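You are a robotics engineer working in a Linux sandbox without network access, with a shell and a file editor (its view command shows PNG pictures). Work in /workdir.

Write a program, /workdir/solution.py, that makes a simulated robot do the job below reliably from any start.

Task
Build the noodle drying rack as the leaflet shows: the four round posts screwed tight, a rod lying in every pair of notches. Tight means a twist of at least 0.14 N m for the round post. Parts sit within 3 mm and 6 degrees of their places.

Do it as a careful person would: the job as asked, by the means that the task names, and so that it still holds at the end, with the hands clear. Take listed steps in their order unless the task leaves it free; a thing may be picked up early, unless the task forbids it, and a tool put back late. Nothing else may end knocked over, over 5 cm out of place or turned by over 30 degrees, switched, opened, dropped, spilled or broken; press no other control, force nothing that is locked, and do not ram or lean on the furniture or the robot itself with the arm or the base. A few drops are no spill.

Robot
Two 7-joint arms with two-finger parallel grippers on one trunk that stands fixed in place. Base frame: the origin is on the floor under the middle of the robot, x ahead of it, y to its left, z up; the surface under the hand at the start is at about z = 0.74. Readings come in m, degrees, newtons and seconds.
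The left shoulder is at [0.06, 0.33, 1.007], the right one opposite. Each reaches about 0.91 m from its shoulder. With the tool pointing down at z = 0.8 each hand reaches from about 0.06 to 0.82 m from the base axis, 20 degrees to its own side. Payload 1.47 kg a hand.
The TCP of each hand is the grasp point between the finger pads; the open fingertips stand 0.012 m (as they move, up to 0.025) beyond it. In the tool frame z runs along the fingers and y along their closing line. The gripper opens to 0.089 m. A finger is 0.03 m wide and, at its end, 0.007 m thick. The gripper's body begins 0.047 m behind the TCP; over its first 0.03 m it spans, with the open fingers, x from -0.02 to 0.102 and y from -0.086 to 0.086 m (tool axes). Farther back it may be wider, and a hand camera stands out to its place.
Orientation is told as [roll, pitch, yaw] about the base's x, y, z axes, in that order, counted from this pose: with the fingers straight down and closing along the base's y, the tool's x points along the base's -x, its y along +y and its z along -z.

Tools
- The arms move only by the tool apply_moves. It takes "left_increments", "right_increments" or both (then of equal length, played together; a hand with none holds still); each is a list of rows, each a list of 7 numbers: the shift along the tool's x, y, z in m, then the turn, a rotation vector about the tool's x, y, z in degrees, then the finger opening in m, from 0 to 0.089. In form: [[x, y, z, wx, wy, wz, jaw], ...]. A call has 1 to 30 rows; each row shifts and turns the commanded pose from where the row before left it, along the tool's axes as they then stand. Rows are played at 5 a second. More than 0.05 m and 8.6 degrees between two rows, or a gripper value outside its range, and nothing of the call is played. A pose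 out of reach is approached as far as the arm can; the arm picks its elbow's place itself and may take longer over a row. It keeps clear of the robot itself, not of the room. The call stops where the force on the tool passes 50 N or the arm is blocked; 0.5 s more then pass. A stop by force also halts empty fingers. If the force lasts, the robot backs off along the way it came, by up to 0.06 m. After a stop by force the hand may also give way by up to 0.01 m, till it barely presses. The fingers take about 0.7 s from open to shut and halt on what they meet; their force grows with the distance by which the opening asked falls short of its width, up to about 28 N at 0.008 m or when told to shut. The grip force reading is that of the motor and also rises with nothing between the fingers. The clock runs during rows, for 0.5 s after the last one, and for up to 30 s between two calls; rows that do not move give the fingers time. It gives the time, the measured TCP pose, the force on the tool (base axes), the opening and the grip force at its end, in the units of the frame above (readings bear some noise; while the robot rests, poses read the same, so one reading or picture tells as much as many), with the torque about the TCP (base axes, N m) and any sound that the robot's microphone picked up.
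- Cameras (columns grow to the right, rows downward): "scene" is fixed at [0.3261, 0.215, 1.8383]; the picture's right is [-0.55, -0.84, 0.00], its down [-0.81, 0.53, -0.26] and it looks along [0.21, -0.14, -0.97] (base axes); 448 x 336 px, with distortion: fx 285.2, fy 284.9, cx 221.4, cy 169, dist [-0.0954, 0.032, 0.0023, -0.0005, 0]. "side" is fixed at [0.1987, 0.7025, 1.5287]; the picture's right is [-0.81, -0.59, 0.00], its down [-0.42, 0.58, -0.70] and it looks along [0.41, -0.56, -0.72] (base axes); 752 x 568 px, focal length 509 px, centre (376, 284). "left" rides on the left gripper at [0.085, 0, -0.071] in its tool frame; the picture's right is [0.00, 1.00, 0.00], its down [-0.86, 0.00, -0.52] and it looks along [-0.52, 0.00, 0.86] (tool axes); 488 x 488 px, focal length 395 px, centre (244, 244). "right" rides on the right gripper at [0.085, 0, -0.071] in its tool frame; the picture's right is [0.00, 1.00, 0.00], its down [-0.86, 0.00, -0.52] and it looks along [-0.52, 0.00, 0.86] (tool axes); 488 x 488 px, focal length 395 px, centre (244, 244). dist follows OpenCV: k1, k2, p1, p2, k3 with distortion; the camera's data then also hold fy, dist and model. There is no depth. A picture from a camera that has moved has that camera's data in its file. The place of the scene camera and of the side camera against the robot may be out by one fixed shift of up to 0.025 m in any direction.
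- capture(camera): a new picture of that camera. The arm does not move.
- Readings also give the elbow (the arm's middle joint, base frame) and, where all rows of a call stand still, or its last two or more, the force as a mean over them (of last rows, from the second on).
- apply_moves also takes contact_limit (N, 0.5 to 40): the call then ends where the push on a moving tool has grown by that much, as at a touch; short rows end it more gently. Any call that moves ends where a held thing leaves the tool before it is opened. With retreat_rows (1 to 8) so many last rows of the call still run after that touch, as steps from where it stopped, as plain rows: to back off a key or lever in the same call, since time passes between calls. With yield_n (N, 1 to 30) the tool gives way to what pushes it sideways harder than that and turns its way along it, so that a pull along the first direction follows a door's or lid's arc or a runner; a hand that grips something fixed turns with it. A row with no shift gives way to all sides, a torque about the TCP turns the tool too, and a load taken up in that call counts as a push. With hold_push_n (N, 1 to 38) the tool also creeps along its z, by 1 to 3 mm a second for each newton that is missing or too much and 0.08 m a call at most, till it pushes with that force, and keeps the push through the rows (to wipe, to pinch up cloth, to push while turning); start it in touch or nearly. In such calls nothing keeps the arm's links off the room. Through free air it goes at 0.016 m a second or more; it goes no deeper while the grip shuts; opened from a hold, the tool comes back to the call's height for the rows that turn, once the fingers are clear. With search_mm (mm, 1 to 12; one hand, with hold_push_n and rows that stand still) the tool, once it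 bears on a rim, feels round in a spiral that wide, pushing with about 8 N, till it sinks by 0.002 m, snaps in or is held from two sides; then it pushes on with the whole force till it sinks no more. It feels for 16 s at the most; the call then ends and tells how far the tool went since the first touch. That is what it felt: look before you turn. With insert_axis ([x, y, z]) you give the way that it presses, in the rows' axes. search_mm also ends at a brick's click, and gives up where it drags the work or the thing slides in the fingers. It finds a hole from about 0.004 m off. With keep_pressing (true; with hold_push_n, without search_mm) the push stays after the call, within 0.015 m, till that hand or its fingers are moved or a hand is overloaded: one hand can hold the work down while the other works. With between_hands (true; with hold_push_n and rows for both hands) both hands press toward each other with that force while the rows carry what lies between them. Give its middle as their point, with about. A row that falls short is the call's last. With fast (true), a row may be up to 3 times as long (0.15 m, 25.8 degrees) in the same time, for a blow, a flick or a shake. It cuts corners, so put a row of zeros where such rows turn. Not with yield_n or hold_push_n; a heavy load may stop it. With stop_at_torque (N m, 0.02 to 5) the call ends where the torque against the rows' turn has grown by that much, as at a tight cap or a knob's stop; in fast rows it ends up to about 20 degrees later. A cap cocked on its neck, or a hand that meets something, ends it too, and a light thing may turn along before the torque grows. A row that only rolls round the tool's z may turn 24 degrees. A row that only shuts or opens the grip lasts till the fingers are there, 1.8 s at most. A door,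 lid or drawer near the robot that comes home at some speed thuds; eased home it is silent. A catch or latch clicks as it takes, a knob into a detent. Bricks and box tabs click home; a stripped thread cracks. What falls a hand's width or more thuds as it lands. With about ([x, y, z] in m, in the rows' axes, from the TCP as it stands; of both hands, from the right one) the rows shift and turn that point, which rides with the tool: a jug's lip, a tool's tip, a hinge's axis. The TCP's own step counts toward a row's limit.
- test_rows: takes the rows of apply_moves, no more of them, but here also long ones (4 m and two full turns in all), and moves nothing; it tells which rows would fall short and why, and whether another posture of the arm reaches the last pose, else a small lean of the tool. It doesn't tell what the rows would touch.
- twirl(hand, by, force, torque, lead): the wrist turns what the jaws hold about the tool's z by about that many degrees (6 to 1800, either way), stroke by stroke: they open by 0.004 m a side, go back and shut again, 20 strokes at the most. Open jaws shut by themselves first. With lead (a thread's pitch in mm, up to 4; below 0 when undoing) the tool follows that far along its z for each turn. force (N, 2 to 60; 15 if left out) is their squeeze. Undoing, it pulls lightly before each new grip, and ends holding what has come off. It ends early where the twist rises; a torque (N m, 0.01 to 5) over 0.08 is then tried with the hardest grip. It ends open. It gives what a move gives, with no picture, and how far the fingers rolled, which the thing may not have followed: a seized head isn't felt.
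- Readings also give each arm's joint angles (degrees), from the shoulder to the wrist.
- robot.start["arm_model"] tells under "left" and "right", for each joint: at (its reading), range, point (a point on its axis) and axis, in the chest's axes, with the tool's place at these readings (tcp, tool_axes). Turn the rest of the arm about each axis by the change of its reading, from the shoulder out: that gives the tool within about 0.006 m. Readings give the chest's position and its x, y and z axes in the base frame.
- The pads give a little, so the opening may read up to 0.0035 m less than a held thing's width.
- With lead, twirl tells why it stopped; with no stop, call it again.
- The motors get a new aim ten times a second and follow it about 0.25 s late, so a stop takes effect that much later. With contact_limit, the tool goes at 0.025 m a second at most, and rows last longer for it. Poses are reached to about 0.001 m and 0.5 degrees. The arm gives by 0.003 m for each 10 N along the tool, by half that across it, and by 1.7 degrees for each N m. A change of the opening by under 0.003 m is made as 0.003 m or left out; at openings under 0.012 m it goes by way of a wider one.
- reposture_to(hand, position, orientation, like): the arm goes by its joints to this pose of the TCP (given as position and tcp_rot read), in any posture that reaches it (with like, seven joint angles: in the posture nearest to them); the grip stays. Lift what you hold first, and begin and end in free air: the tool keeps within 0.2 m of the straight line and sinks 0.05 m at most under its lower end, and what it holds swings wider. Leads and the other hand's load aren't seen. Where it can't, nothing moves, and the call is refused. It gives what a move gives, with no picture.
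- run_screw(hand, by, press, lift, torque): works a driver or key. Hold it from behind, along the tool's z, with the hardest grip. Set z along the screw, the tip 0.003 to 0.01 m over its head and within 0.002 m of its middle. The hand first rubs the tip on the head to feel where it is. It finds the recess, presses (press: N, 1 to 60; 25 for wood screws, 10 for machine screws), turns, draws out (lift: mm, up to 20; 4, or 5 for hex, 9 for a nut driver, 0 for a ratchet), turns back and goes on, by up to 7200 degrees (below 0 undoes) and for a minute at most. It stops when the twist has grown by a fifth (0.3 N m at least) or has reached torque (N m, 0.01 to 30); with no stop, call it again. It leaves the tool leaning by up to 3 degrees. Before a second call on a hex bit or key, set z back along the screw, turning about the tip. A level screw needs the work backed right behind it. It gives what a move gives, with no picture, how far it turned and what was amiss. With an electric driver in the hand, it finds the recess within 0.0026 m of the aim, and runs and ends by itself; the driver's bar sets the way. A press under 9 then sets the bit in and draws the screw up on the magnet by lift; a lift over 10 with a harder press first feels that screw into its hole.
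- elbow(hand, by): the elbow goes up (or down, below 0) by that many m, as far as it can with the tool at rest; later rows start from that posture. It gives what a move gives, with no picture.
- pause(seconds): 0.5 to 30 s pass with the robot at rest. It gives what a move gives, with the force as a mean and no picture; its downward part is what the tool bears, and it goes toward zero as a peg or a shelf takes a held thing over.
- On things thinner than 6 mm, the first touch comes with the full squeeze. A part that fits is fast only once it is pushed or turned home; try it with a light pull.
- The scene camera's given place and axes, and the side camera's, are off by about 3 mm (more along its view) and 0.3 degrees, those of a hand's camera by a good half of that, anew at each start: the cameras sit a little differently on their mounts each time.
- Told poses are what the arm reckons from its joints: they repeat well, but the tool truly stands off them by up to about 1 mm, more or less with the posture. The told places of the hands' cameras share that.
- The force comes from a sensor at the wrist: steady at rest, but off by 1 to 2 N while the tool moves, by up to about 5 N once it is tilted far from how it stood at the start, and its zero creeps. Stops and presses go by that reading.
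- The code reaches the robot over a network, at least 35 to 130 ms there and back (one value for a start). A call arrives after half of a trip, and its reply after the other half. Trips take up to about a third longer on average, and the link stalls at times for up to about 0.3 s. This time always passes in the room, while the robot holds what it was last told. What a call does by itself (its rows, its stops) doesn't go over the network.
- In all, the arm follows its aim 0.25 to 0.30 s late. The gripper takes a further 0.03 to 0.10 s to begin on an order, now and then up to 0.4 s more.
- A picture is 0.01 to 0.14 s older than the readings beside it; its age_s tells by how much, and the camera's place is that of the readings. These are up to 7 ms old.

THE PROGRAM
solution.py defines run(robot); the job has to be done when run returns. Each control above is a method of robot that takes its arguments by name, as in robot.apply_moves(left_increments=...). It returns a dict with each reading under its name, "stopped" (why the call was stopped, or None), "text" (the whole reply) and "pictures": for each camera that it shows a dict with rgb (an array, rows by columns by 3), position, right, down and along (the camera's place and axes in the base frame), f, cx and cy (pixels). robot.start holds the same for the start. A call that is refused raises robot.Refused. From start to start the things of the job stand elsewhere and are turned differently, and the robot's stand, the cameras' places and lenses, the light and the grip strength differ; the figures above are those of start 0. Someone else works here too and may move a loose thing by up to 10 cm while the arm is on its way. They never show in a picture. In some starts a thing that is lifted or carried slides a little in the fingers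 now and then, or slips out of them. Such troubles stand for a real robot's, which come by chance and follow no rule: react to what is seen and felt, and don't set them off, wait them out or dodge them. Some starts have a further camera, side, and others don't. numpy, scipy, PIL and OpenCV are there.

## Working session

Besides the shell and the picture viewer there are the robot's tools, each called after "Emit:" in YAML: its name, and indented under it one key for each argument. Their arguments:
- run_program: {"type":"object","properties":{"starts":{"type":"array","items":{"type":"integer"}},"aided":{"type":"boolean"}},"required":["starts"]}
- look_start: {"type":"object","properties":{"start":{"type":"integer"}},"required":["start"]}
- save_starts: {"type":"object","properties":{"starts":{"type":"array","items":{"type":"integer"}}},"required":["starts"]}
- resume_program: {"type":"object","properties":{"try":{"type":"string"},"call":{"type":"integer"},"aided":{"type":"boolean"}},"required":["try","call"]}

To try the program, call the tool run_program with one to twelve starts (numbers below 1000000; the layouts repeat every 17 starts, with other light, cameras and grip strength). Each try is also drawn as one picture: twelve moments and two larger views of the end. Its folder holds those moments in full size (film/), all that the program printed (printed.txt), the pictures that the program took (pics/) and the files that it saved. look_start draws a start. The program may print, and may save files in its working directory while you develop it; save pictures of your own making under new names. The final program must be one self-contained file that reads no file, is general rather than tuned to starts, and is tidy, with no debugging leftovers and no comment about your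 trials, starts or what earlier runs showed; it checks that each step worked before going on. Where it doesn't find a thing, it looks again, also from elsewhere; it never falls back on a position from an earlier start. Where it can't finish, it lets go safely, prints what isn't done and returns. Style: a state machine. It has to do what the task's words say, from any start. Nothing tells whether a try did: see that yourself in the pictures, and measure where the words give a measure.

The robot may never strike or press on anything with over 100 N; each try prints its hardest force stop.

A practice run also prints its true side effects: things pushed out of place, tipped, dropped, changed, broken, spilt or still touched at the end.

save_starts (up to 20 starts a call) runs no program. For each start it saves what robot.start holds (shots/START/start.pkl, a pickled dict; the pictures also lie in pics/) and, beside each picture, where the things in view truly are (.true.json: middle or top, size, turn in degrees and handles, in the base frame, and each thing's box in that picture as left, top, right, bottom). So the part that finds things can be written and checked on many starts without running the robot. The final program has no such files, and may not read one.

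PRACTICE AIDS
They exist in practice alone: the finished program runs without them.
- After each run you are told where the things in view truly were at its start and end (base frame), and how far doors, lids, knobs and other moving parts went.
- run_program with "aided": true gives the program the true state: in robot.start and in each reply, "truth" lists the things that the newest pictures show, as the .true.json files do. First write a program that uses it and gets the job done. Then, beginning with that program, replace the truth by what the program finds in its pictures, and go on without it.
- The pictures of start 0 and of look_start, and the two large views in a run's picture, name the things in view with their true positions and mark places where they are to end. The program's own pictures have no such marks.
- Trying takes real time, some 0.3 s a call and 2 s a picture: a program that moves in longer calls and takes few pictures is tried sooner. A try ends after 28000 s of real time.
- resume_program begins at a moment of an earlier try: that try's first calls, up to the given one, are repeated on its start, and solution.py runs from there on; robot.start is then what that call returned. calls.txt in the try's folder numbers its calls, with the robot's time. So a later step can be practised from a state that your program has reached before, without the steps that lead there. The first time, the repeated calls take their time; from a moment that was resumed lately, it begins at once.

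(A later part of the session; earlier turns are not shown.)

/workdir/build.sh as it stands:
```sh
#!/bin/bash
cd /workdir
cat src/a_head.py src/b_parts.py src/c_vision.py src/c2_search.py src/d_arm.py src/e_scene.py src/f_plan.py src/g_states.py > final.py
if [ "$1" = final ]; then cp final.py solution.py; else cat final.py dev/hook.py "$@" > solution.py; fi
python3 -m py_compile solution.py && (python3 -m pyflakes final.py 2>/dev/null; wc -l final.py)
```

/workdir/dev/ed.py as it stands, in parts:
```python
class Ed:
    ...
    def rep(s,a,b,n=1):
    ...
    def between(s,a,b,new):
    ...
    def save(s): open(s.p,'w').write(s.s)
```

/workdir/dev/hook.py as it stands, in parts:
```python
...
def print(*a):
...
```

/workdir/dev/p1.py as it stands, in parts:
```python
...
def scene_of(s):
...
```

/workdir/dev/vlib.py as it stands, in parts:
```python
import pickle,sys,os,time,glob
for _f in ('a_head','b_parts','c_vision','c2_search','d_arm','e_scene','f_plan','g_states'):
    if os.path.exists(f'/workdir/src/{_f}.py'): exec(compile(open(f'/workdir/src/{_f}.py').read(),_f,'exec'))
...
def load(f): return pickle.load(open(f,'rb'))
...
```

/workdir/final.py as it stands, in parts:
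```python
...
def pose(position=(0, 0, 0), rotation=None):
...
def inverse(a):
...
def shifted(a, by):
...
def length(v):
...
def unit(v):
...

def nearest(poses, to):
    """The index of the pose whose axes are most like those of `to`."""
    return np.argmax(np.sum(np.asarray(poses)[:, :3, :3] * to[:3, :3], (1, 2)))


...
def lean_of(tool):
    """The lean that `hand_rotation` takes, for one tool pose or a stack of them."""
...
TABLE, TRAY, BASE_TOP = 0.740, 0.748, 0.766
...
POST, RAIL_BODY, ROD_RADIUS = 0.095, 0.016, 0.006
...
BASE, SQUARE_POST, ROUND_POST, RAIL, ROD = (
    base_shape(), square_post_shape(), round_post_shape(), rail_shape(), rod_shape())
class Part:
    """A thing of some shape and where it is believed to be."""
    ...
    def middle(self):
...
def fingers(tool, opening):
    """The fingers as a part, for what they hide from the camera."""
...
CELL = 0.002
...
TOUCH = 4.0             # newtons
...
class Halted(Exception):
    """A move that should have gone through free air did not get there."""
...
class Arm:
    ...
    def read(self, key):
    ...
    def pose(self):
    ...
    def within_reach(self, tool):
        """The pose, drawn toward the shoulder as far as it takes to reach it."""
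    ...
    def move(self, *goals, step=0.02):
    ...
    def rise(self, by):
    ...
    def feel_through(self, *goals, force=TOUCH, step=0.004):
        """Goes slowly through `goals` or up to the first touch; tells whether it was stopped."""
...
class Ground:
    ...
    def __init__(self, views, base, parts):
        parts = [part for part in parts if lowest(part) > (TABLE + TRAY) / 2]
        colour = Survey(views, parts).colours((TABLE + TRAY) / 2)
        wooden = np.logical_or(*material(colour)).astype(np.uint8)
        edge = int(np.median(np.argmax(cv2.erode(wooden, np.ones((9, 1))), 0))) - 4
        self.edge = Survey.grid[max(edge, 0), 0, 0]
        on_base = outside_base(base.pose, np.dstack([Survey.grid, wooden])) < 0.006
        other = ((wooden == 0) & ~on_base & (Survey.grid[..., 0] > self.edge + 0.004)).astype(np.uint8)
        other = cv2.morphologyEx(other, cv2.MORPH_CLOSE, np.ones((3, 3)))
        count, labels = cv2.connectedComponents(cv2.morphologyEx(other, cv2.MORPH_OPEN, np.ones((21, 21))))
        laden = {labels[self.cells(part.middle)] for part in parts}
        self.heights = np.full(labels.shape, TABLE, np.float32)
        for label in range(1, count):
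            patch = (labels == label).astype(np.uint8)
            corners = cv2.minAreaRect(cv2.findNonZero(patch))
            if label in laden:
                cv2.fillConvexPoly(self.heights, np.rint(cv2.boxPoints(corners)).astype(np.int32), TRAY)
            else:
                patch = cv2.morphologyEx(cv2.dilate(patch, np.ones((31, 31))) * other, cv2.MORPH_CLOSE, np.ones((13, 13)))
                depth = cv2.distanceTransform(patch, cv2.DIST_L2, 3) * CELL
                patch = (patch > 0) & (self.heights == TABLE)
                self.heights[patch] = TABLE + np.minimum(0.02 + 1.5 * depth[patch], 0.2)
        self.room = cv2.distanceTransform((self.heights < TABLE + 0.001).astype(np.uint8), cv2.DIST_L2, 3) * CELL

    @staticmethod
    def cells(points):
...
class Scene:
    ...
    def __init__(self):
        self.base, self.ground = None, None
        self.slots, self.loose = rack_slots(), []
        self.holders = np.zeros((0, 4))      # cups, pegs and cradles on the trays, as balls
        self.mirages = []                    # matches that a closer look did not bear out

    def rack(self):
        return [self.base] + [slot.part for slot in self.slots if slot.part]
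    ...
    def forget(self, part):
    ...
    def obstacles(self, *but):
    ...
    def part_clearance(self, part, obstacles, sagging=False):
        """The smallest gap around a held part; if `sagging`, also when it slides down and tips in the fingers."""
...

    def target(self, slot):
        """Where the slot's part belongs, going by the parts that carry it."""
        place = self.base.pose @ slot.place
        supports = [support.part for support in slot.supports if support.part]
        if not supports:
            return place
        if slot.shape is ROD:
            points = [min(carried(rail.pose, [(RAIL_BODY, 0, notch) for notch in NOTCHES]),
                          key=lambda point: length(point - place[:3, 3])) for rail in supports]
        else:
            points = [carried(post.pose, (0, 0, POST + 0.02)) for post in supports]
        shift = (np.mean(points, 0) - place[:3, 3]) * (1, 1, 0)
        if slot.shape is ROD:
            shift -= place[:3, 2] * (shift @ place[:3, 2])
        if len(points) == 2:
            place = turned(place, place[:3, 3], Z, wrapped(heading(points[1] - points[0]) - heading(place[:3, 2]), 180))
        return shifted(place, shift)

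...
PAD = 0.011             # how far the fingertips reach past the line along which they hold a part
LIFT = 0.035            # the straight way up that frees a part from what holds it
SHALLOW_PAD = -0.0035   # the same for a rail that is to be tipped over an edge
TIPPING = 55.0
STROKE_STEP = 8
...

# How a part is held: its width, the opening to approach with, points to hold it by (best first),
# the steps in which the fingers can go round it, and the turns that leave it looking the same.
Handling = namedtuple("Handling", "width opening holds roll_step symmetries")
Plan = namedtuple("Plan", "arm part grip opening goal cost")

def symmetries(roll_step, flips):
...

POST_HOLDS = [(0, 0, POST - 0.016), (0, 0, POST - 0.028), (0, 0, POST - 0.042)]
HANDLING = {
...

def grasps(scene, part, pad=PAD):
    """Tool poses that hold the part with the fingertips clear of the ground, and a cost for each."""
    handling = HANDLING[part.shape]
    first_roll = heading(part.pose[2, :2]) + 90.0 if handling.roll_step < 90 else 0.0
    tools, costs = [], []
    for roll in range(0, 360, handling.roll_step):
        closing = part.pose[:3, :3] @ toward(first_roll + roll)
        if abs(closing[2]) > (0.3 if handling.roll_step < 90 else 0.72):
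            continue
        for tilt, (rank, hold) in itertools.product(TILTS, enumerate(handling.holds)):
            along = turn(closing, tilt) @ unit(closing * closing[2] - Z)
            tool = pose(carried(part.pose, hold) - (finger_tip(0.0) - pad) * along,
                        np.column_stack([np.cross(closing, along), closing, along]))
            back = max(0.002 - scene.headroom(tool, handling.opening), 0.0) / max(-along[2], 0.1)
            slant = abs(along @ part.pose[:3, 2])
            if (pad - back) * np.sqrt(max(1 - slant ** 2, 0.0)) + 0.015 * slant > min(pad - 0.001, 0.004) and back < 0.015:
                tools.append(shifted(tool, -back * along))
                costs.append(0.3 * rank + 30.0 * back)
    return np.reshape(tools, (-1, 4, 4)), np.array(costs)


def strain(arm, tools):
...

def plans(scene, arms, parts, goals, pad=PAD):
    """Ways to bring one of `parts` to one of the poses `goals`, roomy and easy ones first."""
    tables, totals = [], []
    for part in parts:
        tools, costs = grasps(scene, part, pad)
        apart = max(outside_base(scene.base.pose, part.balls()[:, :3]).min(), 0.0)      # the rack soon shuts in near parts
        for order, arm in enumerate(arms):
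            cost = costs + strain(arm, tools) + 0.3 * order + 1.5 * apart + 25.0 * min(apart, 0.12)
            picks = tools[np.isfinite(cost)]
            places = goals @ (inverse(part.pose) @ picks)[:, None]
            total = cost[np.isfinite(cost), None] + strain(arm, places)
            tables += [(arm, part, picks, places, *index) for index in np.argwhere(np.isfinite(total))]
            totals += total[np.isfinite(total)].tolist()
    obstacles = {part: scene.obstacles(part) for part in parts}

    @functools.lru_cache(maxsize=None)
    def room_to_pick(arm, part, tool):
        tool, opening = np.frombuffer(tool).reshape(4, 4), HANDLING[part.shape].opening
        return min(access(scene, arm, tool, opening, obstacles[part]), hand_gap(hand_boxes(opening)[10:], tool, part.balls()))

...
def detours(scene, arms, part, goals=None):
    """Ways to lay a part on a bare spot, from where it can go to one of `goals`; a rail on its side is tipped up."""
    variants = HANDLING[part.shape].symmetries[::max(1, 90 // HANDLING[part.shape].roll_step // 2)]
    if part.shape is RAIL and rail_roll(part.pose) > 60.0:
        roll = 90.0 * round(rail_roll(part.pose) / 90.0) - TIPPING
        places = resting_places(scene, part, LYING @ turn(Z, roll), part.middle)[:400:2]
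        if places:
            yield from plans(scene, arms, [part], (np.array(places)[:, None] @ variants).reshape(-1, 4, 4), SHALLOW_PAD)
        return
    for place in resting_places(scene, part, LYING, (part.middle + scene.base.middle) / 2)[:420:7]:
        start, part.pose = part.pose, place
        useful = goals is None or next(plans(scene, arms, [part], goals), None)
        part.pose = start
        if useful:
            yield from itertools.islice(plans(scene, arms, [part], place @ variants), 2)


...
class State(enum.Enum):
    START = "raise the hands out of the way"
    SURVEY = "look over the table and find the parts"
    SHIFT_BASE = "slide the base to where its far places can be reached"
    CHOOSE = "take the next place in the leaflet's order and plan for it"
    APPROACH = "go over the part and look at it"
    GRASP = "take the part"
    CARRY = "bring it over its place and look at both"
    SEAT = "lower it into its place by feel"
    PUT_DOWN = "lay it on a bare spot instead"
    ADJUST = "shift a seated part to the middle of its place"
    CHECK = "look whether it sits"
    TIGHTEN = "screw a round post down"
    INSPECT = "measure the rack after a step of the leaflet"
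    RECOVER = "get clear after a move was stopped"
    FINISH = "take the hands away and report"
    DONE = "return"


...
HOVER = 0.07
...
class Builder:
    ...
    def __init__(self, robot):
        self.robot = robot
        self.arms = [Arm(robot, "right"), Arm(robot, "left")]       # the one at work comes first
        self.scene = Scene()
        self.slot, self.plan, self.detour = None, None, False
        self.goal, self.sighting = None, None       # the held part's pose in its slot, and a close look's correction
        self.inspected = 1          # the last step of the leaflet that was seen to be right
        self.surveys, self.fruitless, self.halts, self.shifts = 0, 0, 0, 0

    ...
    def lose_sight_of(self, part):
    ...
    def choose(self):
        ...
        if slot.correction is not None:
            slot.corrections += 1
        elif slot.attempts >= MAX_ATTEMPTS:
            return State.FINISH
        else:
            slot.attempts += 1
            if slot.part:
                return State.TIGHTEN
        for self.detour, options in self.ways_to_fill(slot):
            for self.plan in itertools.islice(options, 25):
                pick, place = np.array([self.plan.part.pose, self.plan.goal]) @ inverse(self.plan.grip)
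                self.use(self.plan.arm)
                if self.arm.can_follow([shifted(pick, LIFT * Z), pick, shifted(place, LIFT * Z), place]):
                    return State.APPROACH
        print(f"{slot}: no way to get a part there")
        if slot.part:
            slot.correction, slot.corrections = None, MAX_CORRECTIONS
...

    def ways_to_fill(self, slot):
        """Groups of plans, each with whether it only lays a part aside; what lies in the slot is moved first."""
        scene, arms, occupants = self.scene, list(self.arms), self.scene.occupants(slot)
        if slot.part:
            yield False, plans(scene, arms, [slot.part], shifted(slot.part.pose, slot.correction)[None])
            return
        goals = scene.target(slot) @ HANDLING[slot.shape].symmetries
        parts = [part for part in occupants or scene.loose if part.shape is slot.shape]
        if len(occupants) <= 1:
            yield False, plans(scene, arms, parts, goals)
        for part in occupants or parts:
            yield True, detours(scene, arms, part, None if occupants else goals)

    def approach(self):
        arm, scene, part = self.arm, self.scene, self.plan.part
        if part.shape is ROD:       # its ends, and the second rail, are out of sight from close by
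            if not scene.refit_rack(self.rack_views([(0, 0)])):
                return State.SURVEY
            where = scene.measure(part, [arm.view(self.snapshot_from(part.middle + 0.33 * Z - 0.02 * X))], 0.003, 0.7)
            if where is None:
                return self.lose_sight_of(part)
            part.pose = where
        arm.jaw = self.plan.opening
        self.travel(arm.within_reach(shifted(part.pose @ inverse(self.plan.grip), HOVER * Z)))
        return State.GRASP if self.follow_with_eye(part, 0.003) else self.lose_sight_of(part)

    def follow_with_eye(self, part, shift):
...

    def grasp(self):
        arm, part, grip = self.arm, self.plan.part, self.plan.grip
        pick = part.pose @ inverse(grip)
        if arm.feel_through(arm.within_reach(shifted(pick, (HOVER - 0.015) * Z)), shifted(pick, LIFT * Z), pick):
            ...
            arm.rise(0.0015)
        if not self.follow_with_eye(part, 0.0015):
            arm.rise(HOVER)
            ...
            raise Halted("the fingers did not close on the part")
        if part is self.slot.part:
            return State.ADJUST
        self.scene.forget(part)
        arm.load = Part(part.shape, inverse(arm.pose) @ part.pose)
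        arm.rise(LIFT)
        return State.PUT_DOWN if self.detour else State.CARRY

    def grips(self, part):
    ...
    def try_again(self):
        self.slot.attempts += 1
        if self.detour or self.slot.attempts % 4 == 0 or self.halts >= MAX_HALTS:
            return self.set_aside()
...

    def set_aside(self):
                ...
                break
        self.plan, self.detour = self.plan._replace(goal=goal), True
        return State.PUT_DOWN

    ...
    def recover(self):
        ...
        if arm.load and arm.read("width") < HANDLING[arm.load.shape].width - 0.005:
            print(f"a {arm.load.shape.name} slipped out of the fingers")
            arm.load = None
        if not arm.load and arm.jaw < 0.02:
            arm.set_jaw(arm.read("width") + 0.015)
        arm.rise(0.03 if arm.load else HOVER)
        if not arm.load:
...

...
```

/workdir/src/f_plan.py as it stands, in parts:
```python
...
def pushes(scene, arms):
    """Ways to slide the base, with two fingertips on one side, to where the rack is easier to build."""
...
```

View /workdir/v/a.png

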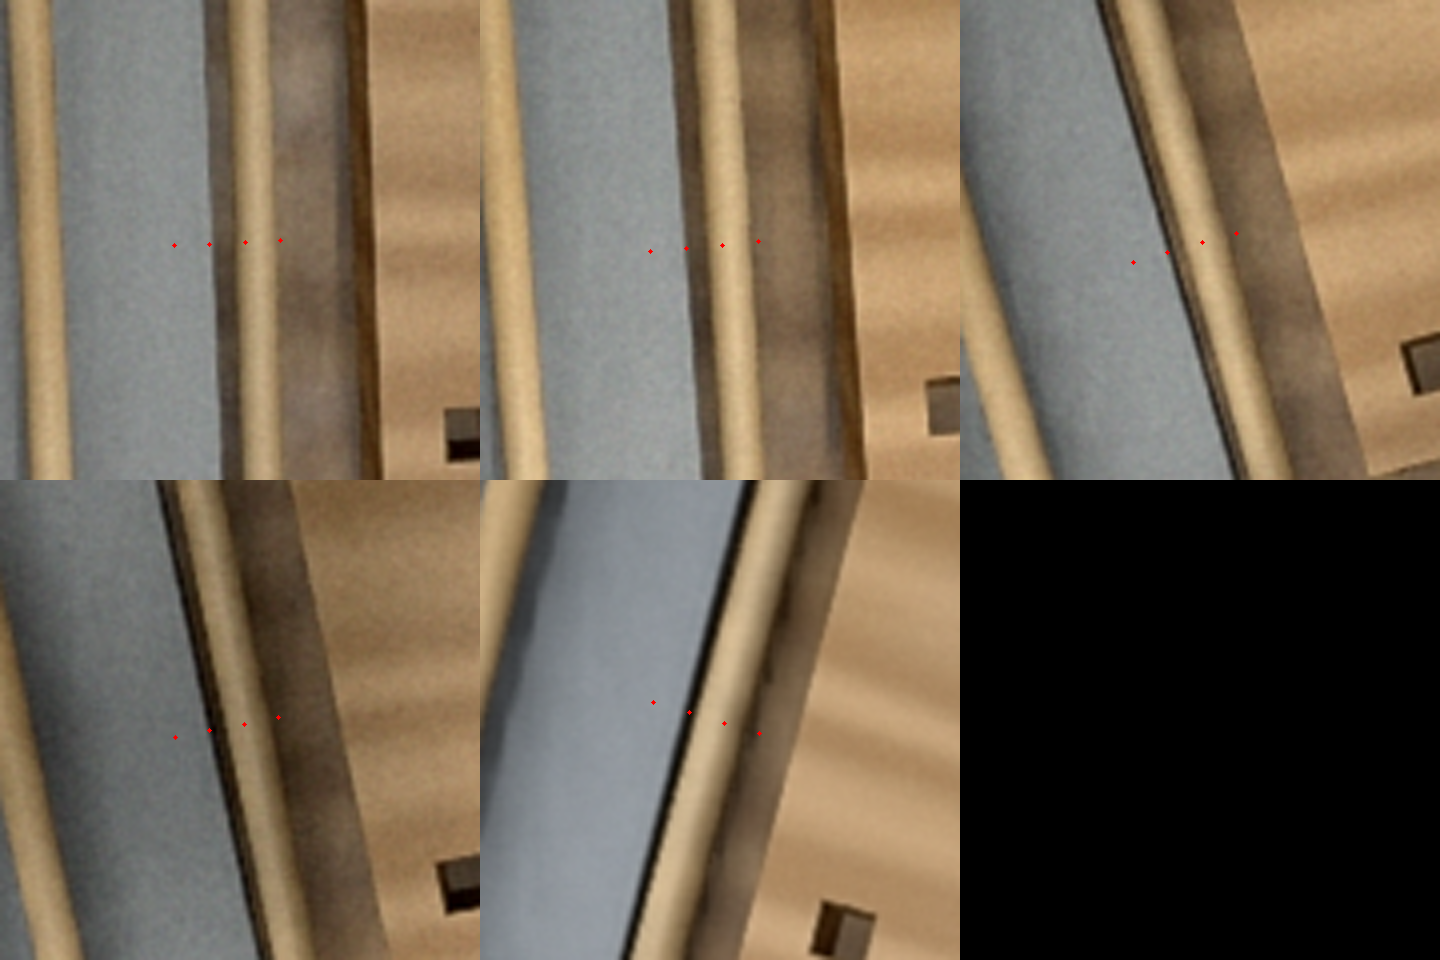

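```bash
cd /workdir; cat dev/ed.py; cat dev/hook.py; cat > /tmp/e1.py <<'E'
exec(open('/workdir/dev/ed.py').read())
e=Ed('e_scene')
e.rep('''        self.room = cv2.distanceTransform((self.heights < TABLE + 0.001).astype(np.uint8), cv2.DIST_L2, 3) * CELL
''','''        self.room = cv2.distanceTransform((self.heights < TABLE + 0.001).astype(np.uint8), cv2.DIST_L2, 3) * CELL
        self.heights = cv2.dilate(self.heights, np.ones((3, 3)))
''')
e.rep('''        self.mirages = []                    # matches that a closer look did not bear out
''','''        self.mirages = []                    # matches that a closer look did not bear out
        self.snags = []                      # tool poses at which a move was stopped
''')
e.rep('''    def target(self, slot):''','''    def misgiving(self, tools):
        """A cost for tool poses like those at which a move was stopped."""
        return sum(3.0 * (length((tools - snag)[..., :2, 3]) < 0.02) * (likeness(tools, snag) > 2.95) for snag in self.snags)

    def target(self, slot):''')
e.save()
e=Ed('a_head')
e.rep('''def nearest(poses, to):
    """The index of the pose whose axes are most like those of `to`."""
    return np.argmax(np.sum(np.asarray(poses)[:, :3, :3] * to[:3, :3], (1, 2)))
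''','''def likeness(poses, to):
    """How much the axes of the poses are like those of `to`: 3 where they are the same."""
    return np.sum(np.asarray(poses)[..., :3, :3] * to[:3, :3], (-2, -1))


def nearest(poses, to):
    return np.argmax(likeness(poses, to))
''')
e.save()
e=Ed('f_plan')
e.rep('''SHALLOW_PAD = -0.0035   # the same for a rail that is to be tipped over an edge
''','')
e.rep('''LIFT = 0.035 ''','''SHALLOW_PAD = -0.0035   # the same for a part that is only tipped or swept
LIFT = 0.035 ''')
e.between('# How a part is held:','Plan = namedtuple','''# How a part is held: its width, the opening to approach with, places along it to hold it by (best first), further ones
# for laying it aside, the steps in which the fingers can go round it, and the turns that leave it looking the same.
Handling = namedtuple("Handling", "width opening holds spare_holds roll_step symmetries")
''')
e.between('POST_HOLDS = [','def grasps','''def lengthwise(*heights, x=0.0):
    return [(x, 0.0, z) for z in heights]


POST_HOLDS = lengthwise(POST - 0.016, POST - 0.028, POST - 0.042)
HANDLING = {
    SQUARE_POST: Handling(0.022, 0.037, POST_HOLDS, lengthwise(0.035, 0.016), 90, symmetries(90, [0])),
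    ROUND_POST: Handling(0.022, 0.037, POST_HOLDS, lengthwise(0.035, 0.016), 15, symmetries(15, [0])),
    RAIL: Handling(0.022, 0.035, lengthwise(0, 0.034, -0.034, x=0.0125), lengthwise(0.06, -0.06, 0.085, -0.085, x=0.0125),
                   90, symmetries(360, [0, 180])),
    ROD: Handling(0.012, 0.021, lengthwise(0, 0.025, -0.025, 0.05, -0.05, 0.075, -0.075), lengthwise(0.1, -0.1, 0.125, -0.125),
                  15, symmetries(15, [0, 180]))}


''')
e.rep('''def grasps(scene, part, pad=PAD):''','''def grasps(scene, part, pad=PAD, anywhere=False):''')
e.rep('''enumerate(handling.holds)):''','''enumerate(handling.holds + anywhere * handling.spare_holds)):''')
e.rep('''def plans(scene, arms, parts, goals, pad=PAD):''','''def plans(scene, arms, parts, goals, **manner):''')
e.rep('''        tools, costs = grasps(scene, part, pad)
''','''        tools, costs = grasps(scene, part, **manner)
''')
e.rep('''            cost = costs + strain(arm, tools) + 0.3 * order + 1.5 * apart + 25.0 * min(apart, 0.12)
''','''            cost = costs + strain(arm, tools) + scene.misgiving(tools) + 0.3 * order + 1.5 * apart + 25.0 * min(apart, 0.12)
''')
e.rep('''None] + strain(arm, places)
''','''None] + strain(arm, places) + scene.misgiving(places)
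''')
e.rep('''.reshape(-1, 4, 4), SHALLOW_PAD)''','''.reshape(-1, 4, 4), pad=SHALLOW_PAD)''')
e.rep('''plans(scene, arms, [part], place @ variants), 2)
''','''plans(scene, arms, [part], place @ variants, anywhere=True), 2)


def nudges(scene, arms, parts):
    """Ways to sweep parts that lie too close to a ledge away from it, between the open fingers."""
    for part in parts:
        for distance in () if len(grasps(scene, part)[0]) else (0.012, -0.012, 0.018, -0.018):
            moved = Part(part.shape, shifted(part.pose, distance * unit(np.cross(Z, part.pose[:3, 2]))))
            if scene.part_clearance(moved, scene.obstacles(part)) > -0.003 and len(grasps(scene, moved)[0]):
                yield from plans(scene, arms, [part], moved.pose[None], pad=SHALLOW_PAD)
''')
e.save()
e=Ed('g_states')
e.rep('''    GRASP = "take the part"
''','''    NUDGE = "sweep the part away from a ledge"
    GRASP = "take the part"
''')
e.rep('''        self.slot, self.plan, self.detour = None, None, False
''','''        self.slot, self.plan, self.purpose = None, None, None       # the purpose is the state that the plan leads to
''')
e.rep('''        for self.detour, options in self.ways_to_fill(slot):''','''        for self.purpose, options in self.ways_to_fill(slot):''')
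e.between('    def ways_to_fill(self, slot):','    def approach(self):','''    def ways_to_fill(self, slot):
        """Groups of plans, each with its purpose; what lies in the slot is moved first."""
        scene, arms, occupants = self.scene, list(self.arms), self.scene.occupants(slot)
        if slot.part:
            yield State.ADJUST, plans(scene, arms, [slot.part], shifted(slot.part.pose, slot.correction)[None])
            return
        goals = scene.target(slot) @ HANDLING[slot.shape].symmetries
        parts = [part for part in occupants or scene.loose if part.shape is slot.shape]
        if slot.attempts == 1:      # before the rack grows in the way
            yield State.NUDGE, nudges(scene, arms, parts)
        if len(occupants) <= 1:
            yield State.CARRY, plans(scene, arms, parts, goals)
        for part in occupants or parts:
            yield State.PUT_DOWN, detours(scene, arms, part, None if occupants else goals)
        yield State.NUDGE, nudges(scene, arms, parts)

''')
e.rep('''        return State.GRASP if self.follow_with_eye(part, 0.003) else self.lose_sight_of(part)
''','''        if not self.follow_with_eye(part, 0.003):
            return self.lose_sight_of(part)
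        return State.NUDGE if self.purpose is State.NUDGE else State.GRASP
''')
e.between('    def grasp(self):','        if not self.follow_with_eye(part, 0.0015):','''    def straddle(self):
        """Lowers the open fingers round the planned part."""
        arm, pick = self.arm, self.plan.part.pose @ inverse(self.plan.grip)
        if arm.feel_through(arm.within_reach(shifted(pick, (HOVER - 0.015) * Z)), shifted(pick, LIFT * Z), pick):
            if arm.pose[2, 3] - pick[2, 3] > 0.004:
                raise Halted("the fingers met something on the way down")
            arm.rise(0.0015)

    def nudge(self):
        arm, part = self.arm, self.plan.part
        across = unit(np.cross(Z, part.pose[:3, 2]))
        way = across * ((self.plan.goal - part.pose)[:3, 3] @ across)
        play = unit(way) * (self.plan.opening - HANDLING[part.shape].width) / 2
        self.straddle()
        if arm.feel_through(shifted(arm.aim, -0.008 * Z), force=TOUCH - 1.0, step=0.0007):
            arm.rise(0.001)
        start = arm.pose
        arm.feel_through(shifted(arm.aim, way + play), step=0.002)
        arm.move(shifted(arm.aim, -play), step=0.002)
        part.pose = shifted(part.pose, (arm.pose - start)[:3, 3] * (1, 1, 0))
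        arm.rise(HOVER)
        return State.CHOOSE if self.follow_with_eye(part, 0.004) else self.lose_sight_of(part)

    def grasp(self):
        arm, part, grip = self.arm, self.plan.part, self.plan.grip
        self.straddle()
''')
e.rep('''        if part is self.slot.part:
            return State.ADJUST
        self.scene.forget(part)
        arm.load = Part(part.shape, inverse(arm.pose) @ part.pose)
        arm.rise(LIFT)
        return State.PUT_DOWN if self.detour else State.CARRY
''','''        if self.purpose is not State.ADJUST:
            self.scene.forget(part)
            arm.load = Part(part.shape, inverse(arm.pose) @ part.pose)
            arm.rise(LIFT)
        return self.purpose
''')
e.rep('''        if self.detour or self.slot.attempts % 4''','''        if self.purpose is State.PUT_DOWN or self.slot.attempts % 4''')
e.rep('''        self.plan, self.detour = self.plan._replace(goal=goal), True
''','''        self.plan, self.purpose = self.plan._replace(goal=goal), State.PUT_DOWN
''')
e.rep('''            print(f"a {arm.load.shape.name} slipped out of the fingers")
            arm.load = None
''','''            print(f"a {arm.load.shape.name} slipped out of the fingers")
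            arm.load = None
        else:
            self.scene.snags.append(arm.pose)
''')
e.save()
E
python3 /tmp/e1.py; grep -n "lengthwise" src/*.py; grep -n detour dev/hook.py
```

```text
class Ed:
    def __init__(s,name): s.p=f'/workdir/src/{name}.py'; s.s=open(s.p).read()
    def rep(s,a,b,n=1):
        assert s.s.count(a)==n,(a,s.s.count(a)); s.s=s.s.replace(a,b); return s
    def between(s,a,b,new):
        i=s.s.index(a); j=s.s.index(b,i); s.s=s.s[:i]+new+s.s[j:]; return s
    def save(s): open(s.p,'w').write(s.s)


# ==== DEV HOOK
import pickle, time, traceback, sys
np.set_printoptions(precision=4, suppress=True, linewidth=200)
LOG = []
class Recorder:
    def __init__(s, robot):
        s.r = robot; s.start = robot.start; s.Refused = robot.Refused; s.calls = []; s.t = 0.0; s.truth = robot.start.get('truth')
        s.first = s.pack(robot.start); s.n = 0
    def pack(s, reply):
        out = {k: v for k, v in reply.items() if k not in ('pictures',)}
        out['pictures'] = {c: {**{k: v for k, v in p.items() if k != 'rgb'}, 'png': cv2.imencode('.png', p['rgb'])[1]} for c, p in (reply.get('pictures') or {}).items()}
        return out
    def __getattr__(s, name):
        def call(**kw):
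            s.n += 1
            try:
                reply = getattr(s.r, name)(**kw)
            except s.r.Refused as e:
                s.calls.append((name, kw, str(e))); log('REFUSED', name, e); raise
            s.calls.append((name, kw, s.pack(reply))); s.t = reply.get('time_s', s.t)
            if reply.get('truth'): s.truth = reply['truth']
            if name == 'apply_moves':
                h = 'left' if 'left_increments' in kw else 'right'
                extra = [l for l in reply['text'].split('\n') if not l.startswith(('left', 'right', 'chest', 'time_s', 'stopped', 'truth')) and l.strip()]
                opts = {k: v for k, v in kw.items() if 'increments' not in k}
                log('   ', h[0], len(kw[h + '_increments']), 'p', reply[h + '_position'], reply[h + '_tcp_rot'], 'F', reply[h + '_ft_force'], 'T', reply[h + '_ft_torque'], 'w', reply[h + '_width'], 'j', np.round(reply[h + '_joint angles'])[[0, 2, 6]].astype(int), opts or '', (reply['stopped'] or '')[:90], str(extra)[:300] if extra else '')
            elif name == 'test_rows' and any('short' in k for k in reply): log('    test_rows', reply['text'][:200])
            elif name == 'reposture_to': log('    reposture', kw['hand'], reply[kw['hand'] + '_position'], reply[kw['hand'] + '_tcp_rot'], reply[kw['hand'] + '_joint angles'], reply['stopped'] or '')
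            elif name == 'capture': log('    capture', kw['camera'])
            return reply
        return call
REC = None
def log(*a):
    LOG.append('%4d %7.1f ' % (REC.n, REC.t) + ' '.join(str(x) for x in a))
_print = print
def print(*a):
    log('PRINT', *a); _print('%.0f' % REC.t, *a)
_fit = fit
VERBOSE = [True]
def fit(parts, views, others, frame, spread, *a, **k):
    f = _fit(parts, views, others, frame, spread, *a, **k)
    if VERBOSE[0]:
        c = frame[:3, 3]
        log('      fit', parts[0].shape.name, len(parts), 'views', len(views), 'score %.2f' % f.score, f.seen, 'at', c, 'd', np.round((carried(f.motion, c) - c) * 1000, 1), np.round(rotation_vector(f.motion[:3, :3]), 1))
    return f
_find_loose = Scene.find_loose
def find_loose(self, views, shape, floors, rests, tries):
    VERBOSE[0] = False; n = len(self.loose); t = time.process_time()
    _find_loose(self, views, shape, floors, rests, tries)
    for p in self.loose[n:]:
        log('      found', p.shape.name, p.middle, 'axis', p.pose[:3, 2], 'x', p.pose[:3, 0], '%.2f' % _fit([p], views, self.others(p), pose(p.middle), [.001] * 3 + [.5] * 3).score)
    log('      searched', shape.name, floors, '%.0fs' % (time.process_time() - t))
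    VERBOSE[0] = True
Scene.find_loose = find_loose
def _wrap(name):
    f = getattr(Builder, name)
    def g(self, *a):
        log(name.upper(), self.arm.name, self.slot or '')
        if name == 'approach':
            p = self.plan; log('    plan', p.arm.name, p.part.middle, 'cost %.1f' % p.cost, 'lean', lean_of(p.part.pose @ inverse(p.grip)), lean_of(p.goal @ inverse(p.grip)), 'grip', p.grip[:3, 3], 'detour', self.detour)
        if STOP(self, name): raise KeyboardInterrupt
        try:
            r = f(self, *a)
        except (Halted, REC.Refused):
            raise
        except Exception:
            _print(traceback.format_exc()[-1200:]); log(traceback.format_exc()); raise
        if name == 'final_twist': log('    twist %.3f' % r); TW.append(round(float(r), 2))
        return r
    setattr(Builder, name, g)
TW = []
def STOP(self, name): return False
for _n in [s.name.lower() for s in State if s is not State.DONE] + ['final_twist', 'set_aside']: _wrap(_n)
BUILDER = None
def run(robot, dump=True):
    global REC, BUILDER
    REC = Recorder(robot); t = time.time(); c = time.process_time()
    BUILDER = b = Builder(REC)
    try:
        b.run()
    except KeyboardInterrupt:
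        pass
    except Exception:
        _print(traceback.format_exc()[-1500:]); log(traceback.format_exc())
    finally:
        _print('sim %.0fs real %.0fs cpu %.0fs calls %d surveys %d halts %d shifts %d twists %s' % (REC.t, time.time() - t, time.process_time() - c, REC.n, b.surveys, b.halts, b.shifts, TW))
        if dump:
            open('log.txt', 'w').write('\n'.join(LOG) + '\n')
            pickle.dump((REC.first, REC.calls), open('calls.pkl', 'wb'))
src/c2_search.py:103:        groups = [np.flatnonzero((np.abs(directions[:, 0]) > 0.7) == lengthwise) for lengthwise in (True, False)]
src/f_plan.py:22:def lengthwise(*heights, x=0.0):
src/f_plan.py:26:POST_HOLDS = lengthwise(POST - 0.016, POST - 0.028, POST - 0.042)
src/f_plan.py:28:    SQUARE_POST: Handling(0.022, 0.037, POST_HOLDS, lengthwise(0.035, 0.016), 90, symmetries(90, [0])),
src/f_plan.py:29:    ROUND_POST: Handling(0.022, 0.037, POST_HOLDS, lengthwise(0.035, 0.016), 15, symmetries(15, [0])),
src/f_plan.py:30:    RAIL: Handling(0.022, 0.035, lengthwise(0, 0.034, -0.034, x=0.0125), lengthwise(0.06, -0.06, 0.085, -0.085, x=0.0125),
src/f_plan.py:32:    ROD: Handling(0.012, 0.021, lengthwise(0, 0.025, -0.025, 0.05, -0.05, 0.075, -0.075), lengthwise(0.1, -0.1, 0.125, -0.125),
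src/g_states.py:277:            lengthwise = (where[:3, 3] - part.pose[:3, 3]) @ where[:3, 2] if part.shape is ROD else 0.0
src/g_states.py:278:            part.pose = shifted(where, -lengthwise * where[:3, 2])
src/g_states.py:347:            lengthwise = (self.sighting @ self.goal - self.goal)[:3, 3] @ self.goal[:3, 2]
src/g_states.py:348:            self.sighting = shifted(self.sighting, -lengthwise * self.goal[:3, 2])
62:            p = self.plan; log('    plan', p.arm.name, p.part.middle, 'cost %.1f' % p.cost, 'lean', lean_of(p.part.pose @ inverse(p.grip)), lean_of(p.goal @ inverse(p.grip)), 'grip', p.grip[:3, 3], 'detour', self.detour)
```

```bash
cd /workdir; sed -i 's/def lengthwise(\*heights/def on_axis(*heights/; s/lengthwise(/on_axis(/g' src/f_plan.py; sed -i "s/'detour', self.detour/self.purpose.name/" dev/hook.py; ./build.sh; cat > dev/p2.py <<'E'
exec(open('/workdir/dev/p1.py').read())
for s in [int(a) for a in sys.argv[1:]]:
    sc=scene_of(s); sc.ground.heights=cv2.dilate(sc.ground.heights,np.ones((3,3)))
    for k in range(3):
        pu=next(pushes(sc,arms),None)
        if not pu: break
        sc.base.pose=pu.base
    out=f'{s} '
    for sl in sc.slots:
        parts=[p for p in sc.loose if p.shape is sl.shape]
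        goals=sc.target(sl)@HANDLING[sl.shape].symmetries
        t=time.time()
        nu=next(nudges(sc,arms,parts),None)
        if nu:
            print(' nudge',nu.arm.name,np.round(nu.part.middle,3),np.round((nu.goal-nu.part.pose)[:3,3],3),lean_of(nu.part.pose@inverse(nu.grip)),nu.grip[:3,3],time.time()-t); nu.part.pose=nu.goal
        pl=next(plans(sc,arms,parts,goals),None)
        if pl is None:
            print(' NONE',sl,[np.round(p.middle,3) for p in parts])
            for p in parts:
                t=time.time(); d=next(detours(sc,arms,p,goals),None); print('  detour',d and (d.arm.name,np.round(d.goal[:3,3],3)),time.time()-t)
            sl.part=Part(sl.shape,sc.target(sl)); continue
        out+=' %d:%s%.0f/%.0f'%(sl.step,pl.arm.name[0],length(lean_of(pl.part.pose@inverse(pl.grip))),length(lean_of(pl.goal@inverse(pl.grip))))
        if sl.shape is ROD: out+='(%.2f)'%pl.part.middle[1]
        sc.loose.remove(pl.part); pl.part.pose=pl.goal; sl.part=pl.part
    print(out)
E
python3 dev/p2.py 1 5 9 15
```

```text
2002 final.py
 NONE step 6, rail at [0.125, 0.0, 0.206] on the base [array([ 0.564, -0.541,  0.751])]
  detour ('right', array([ 0.696, -0.616,  0.746])) 0.17548108100891113
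1  2:r22/22 2:r15/15 2:r15/15 2:r15/16 3:r15/15 3:r0/0 4:l0/0(0.15) 4:l0/0(0.18) 4:l0/0(0.22) 4:l0/0(0.25) 5:r30/30 5:r8/8 5:r8/8 5:r8/8 6:r22/22 7:l0/0(0.28) 7:l8/8(0.31) 7:l8/8(0.34) 7:l8/17(0.38)
 NONE step 6, rail at [0.125, 0.0, 0.206] on the base [array([ 0.569, -0.543,  0.752])]
  detour ('right', array([ 0.648, -0.616,  0.746])) 0.21676254272460938
5  2:r0/0 2:r0/0 2:r8/8 2:r0/1 3:r0/0 3:r0/0 4:l0/15(0.15) 4:l0/0(0.18) 4:l0/0(0.21) 4:l0/0(0.24) 5:r0/0 5:r0/0 5:r15/15 5:r0/0 6:r2/0 7:l0/15(0.28) 7:l0/15(0.31) 7:l0/0(0.34) 7:l0/0(0.41)
9  2:r15/15 2:r15/15 2:r15/15 2:r30/30 3:r0/0 3:r8/8 4:l8/7(0.20) 4:l0/0(0.23) 4:l0/0(0.26) 4:l0/0(0.29) 5:r8/8 5:r8/8 5:r8/8 5:r30/30 6:r0/0 6:r16/18 7:l8/17(0.33) 7:l8/8(0.36) 7:l8/8(0.39) 7:l8/8(0.42)
 nudge left [0.614 0.168 0.75 ] [-0.    -0.012  0.   ] [-0. -0.] [-0.075  -0.      0.0289] 0.5193502902984619
15  2:r8/7 2:r8/8 2:r8/8 2:r8/7 3:r1/0 3:r0/0 4:l0/0(0.23) 4:l0/0(0.16) 4:l0/0(0.26) 4:l0/0(0.29) 5:r1/1 5:r0/0 5:r15/15 5:r0/0 6:r1/0 6:r2/1 7:l0/0(0.33) 7:l0/0(0.36) 7:l0/0(0.39) 7:l0/0(0.42)
```

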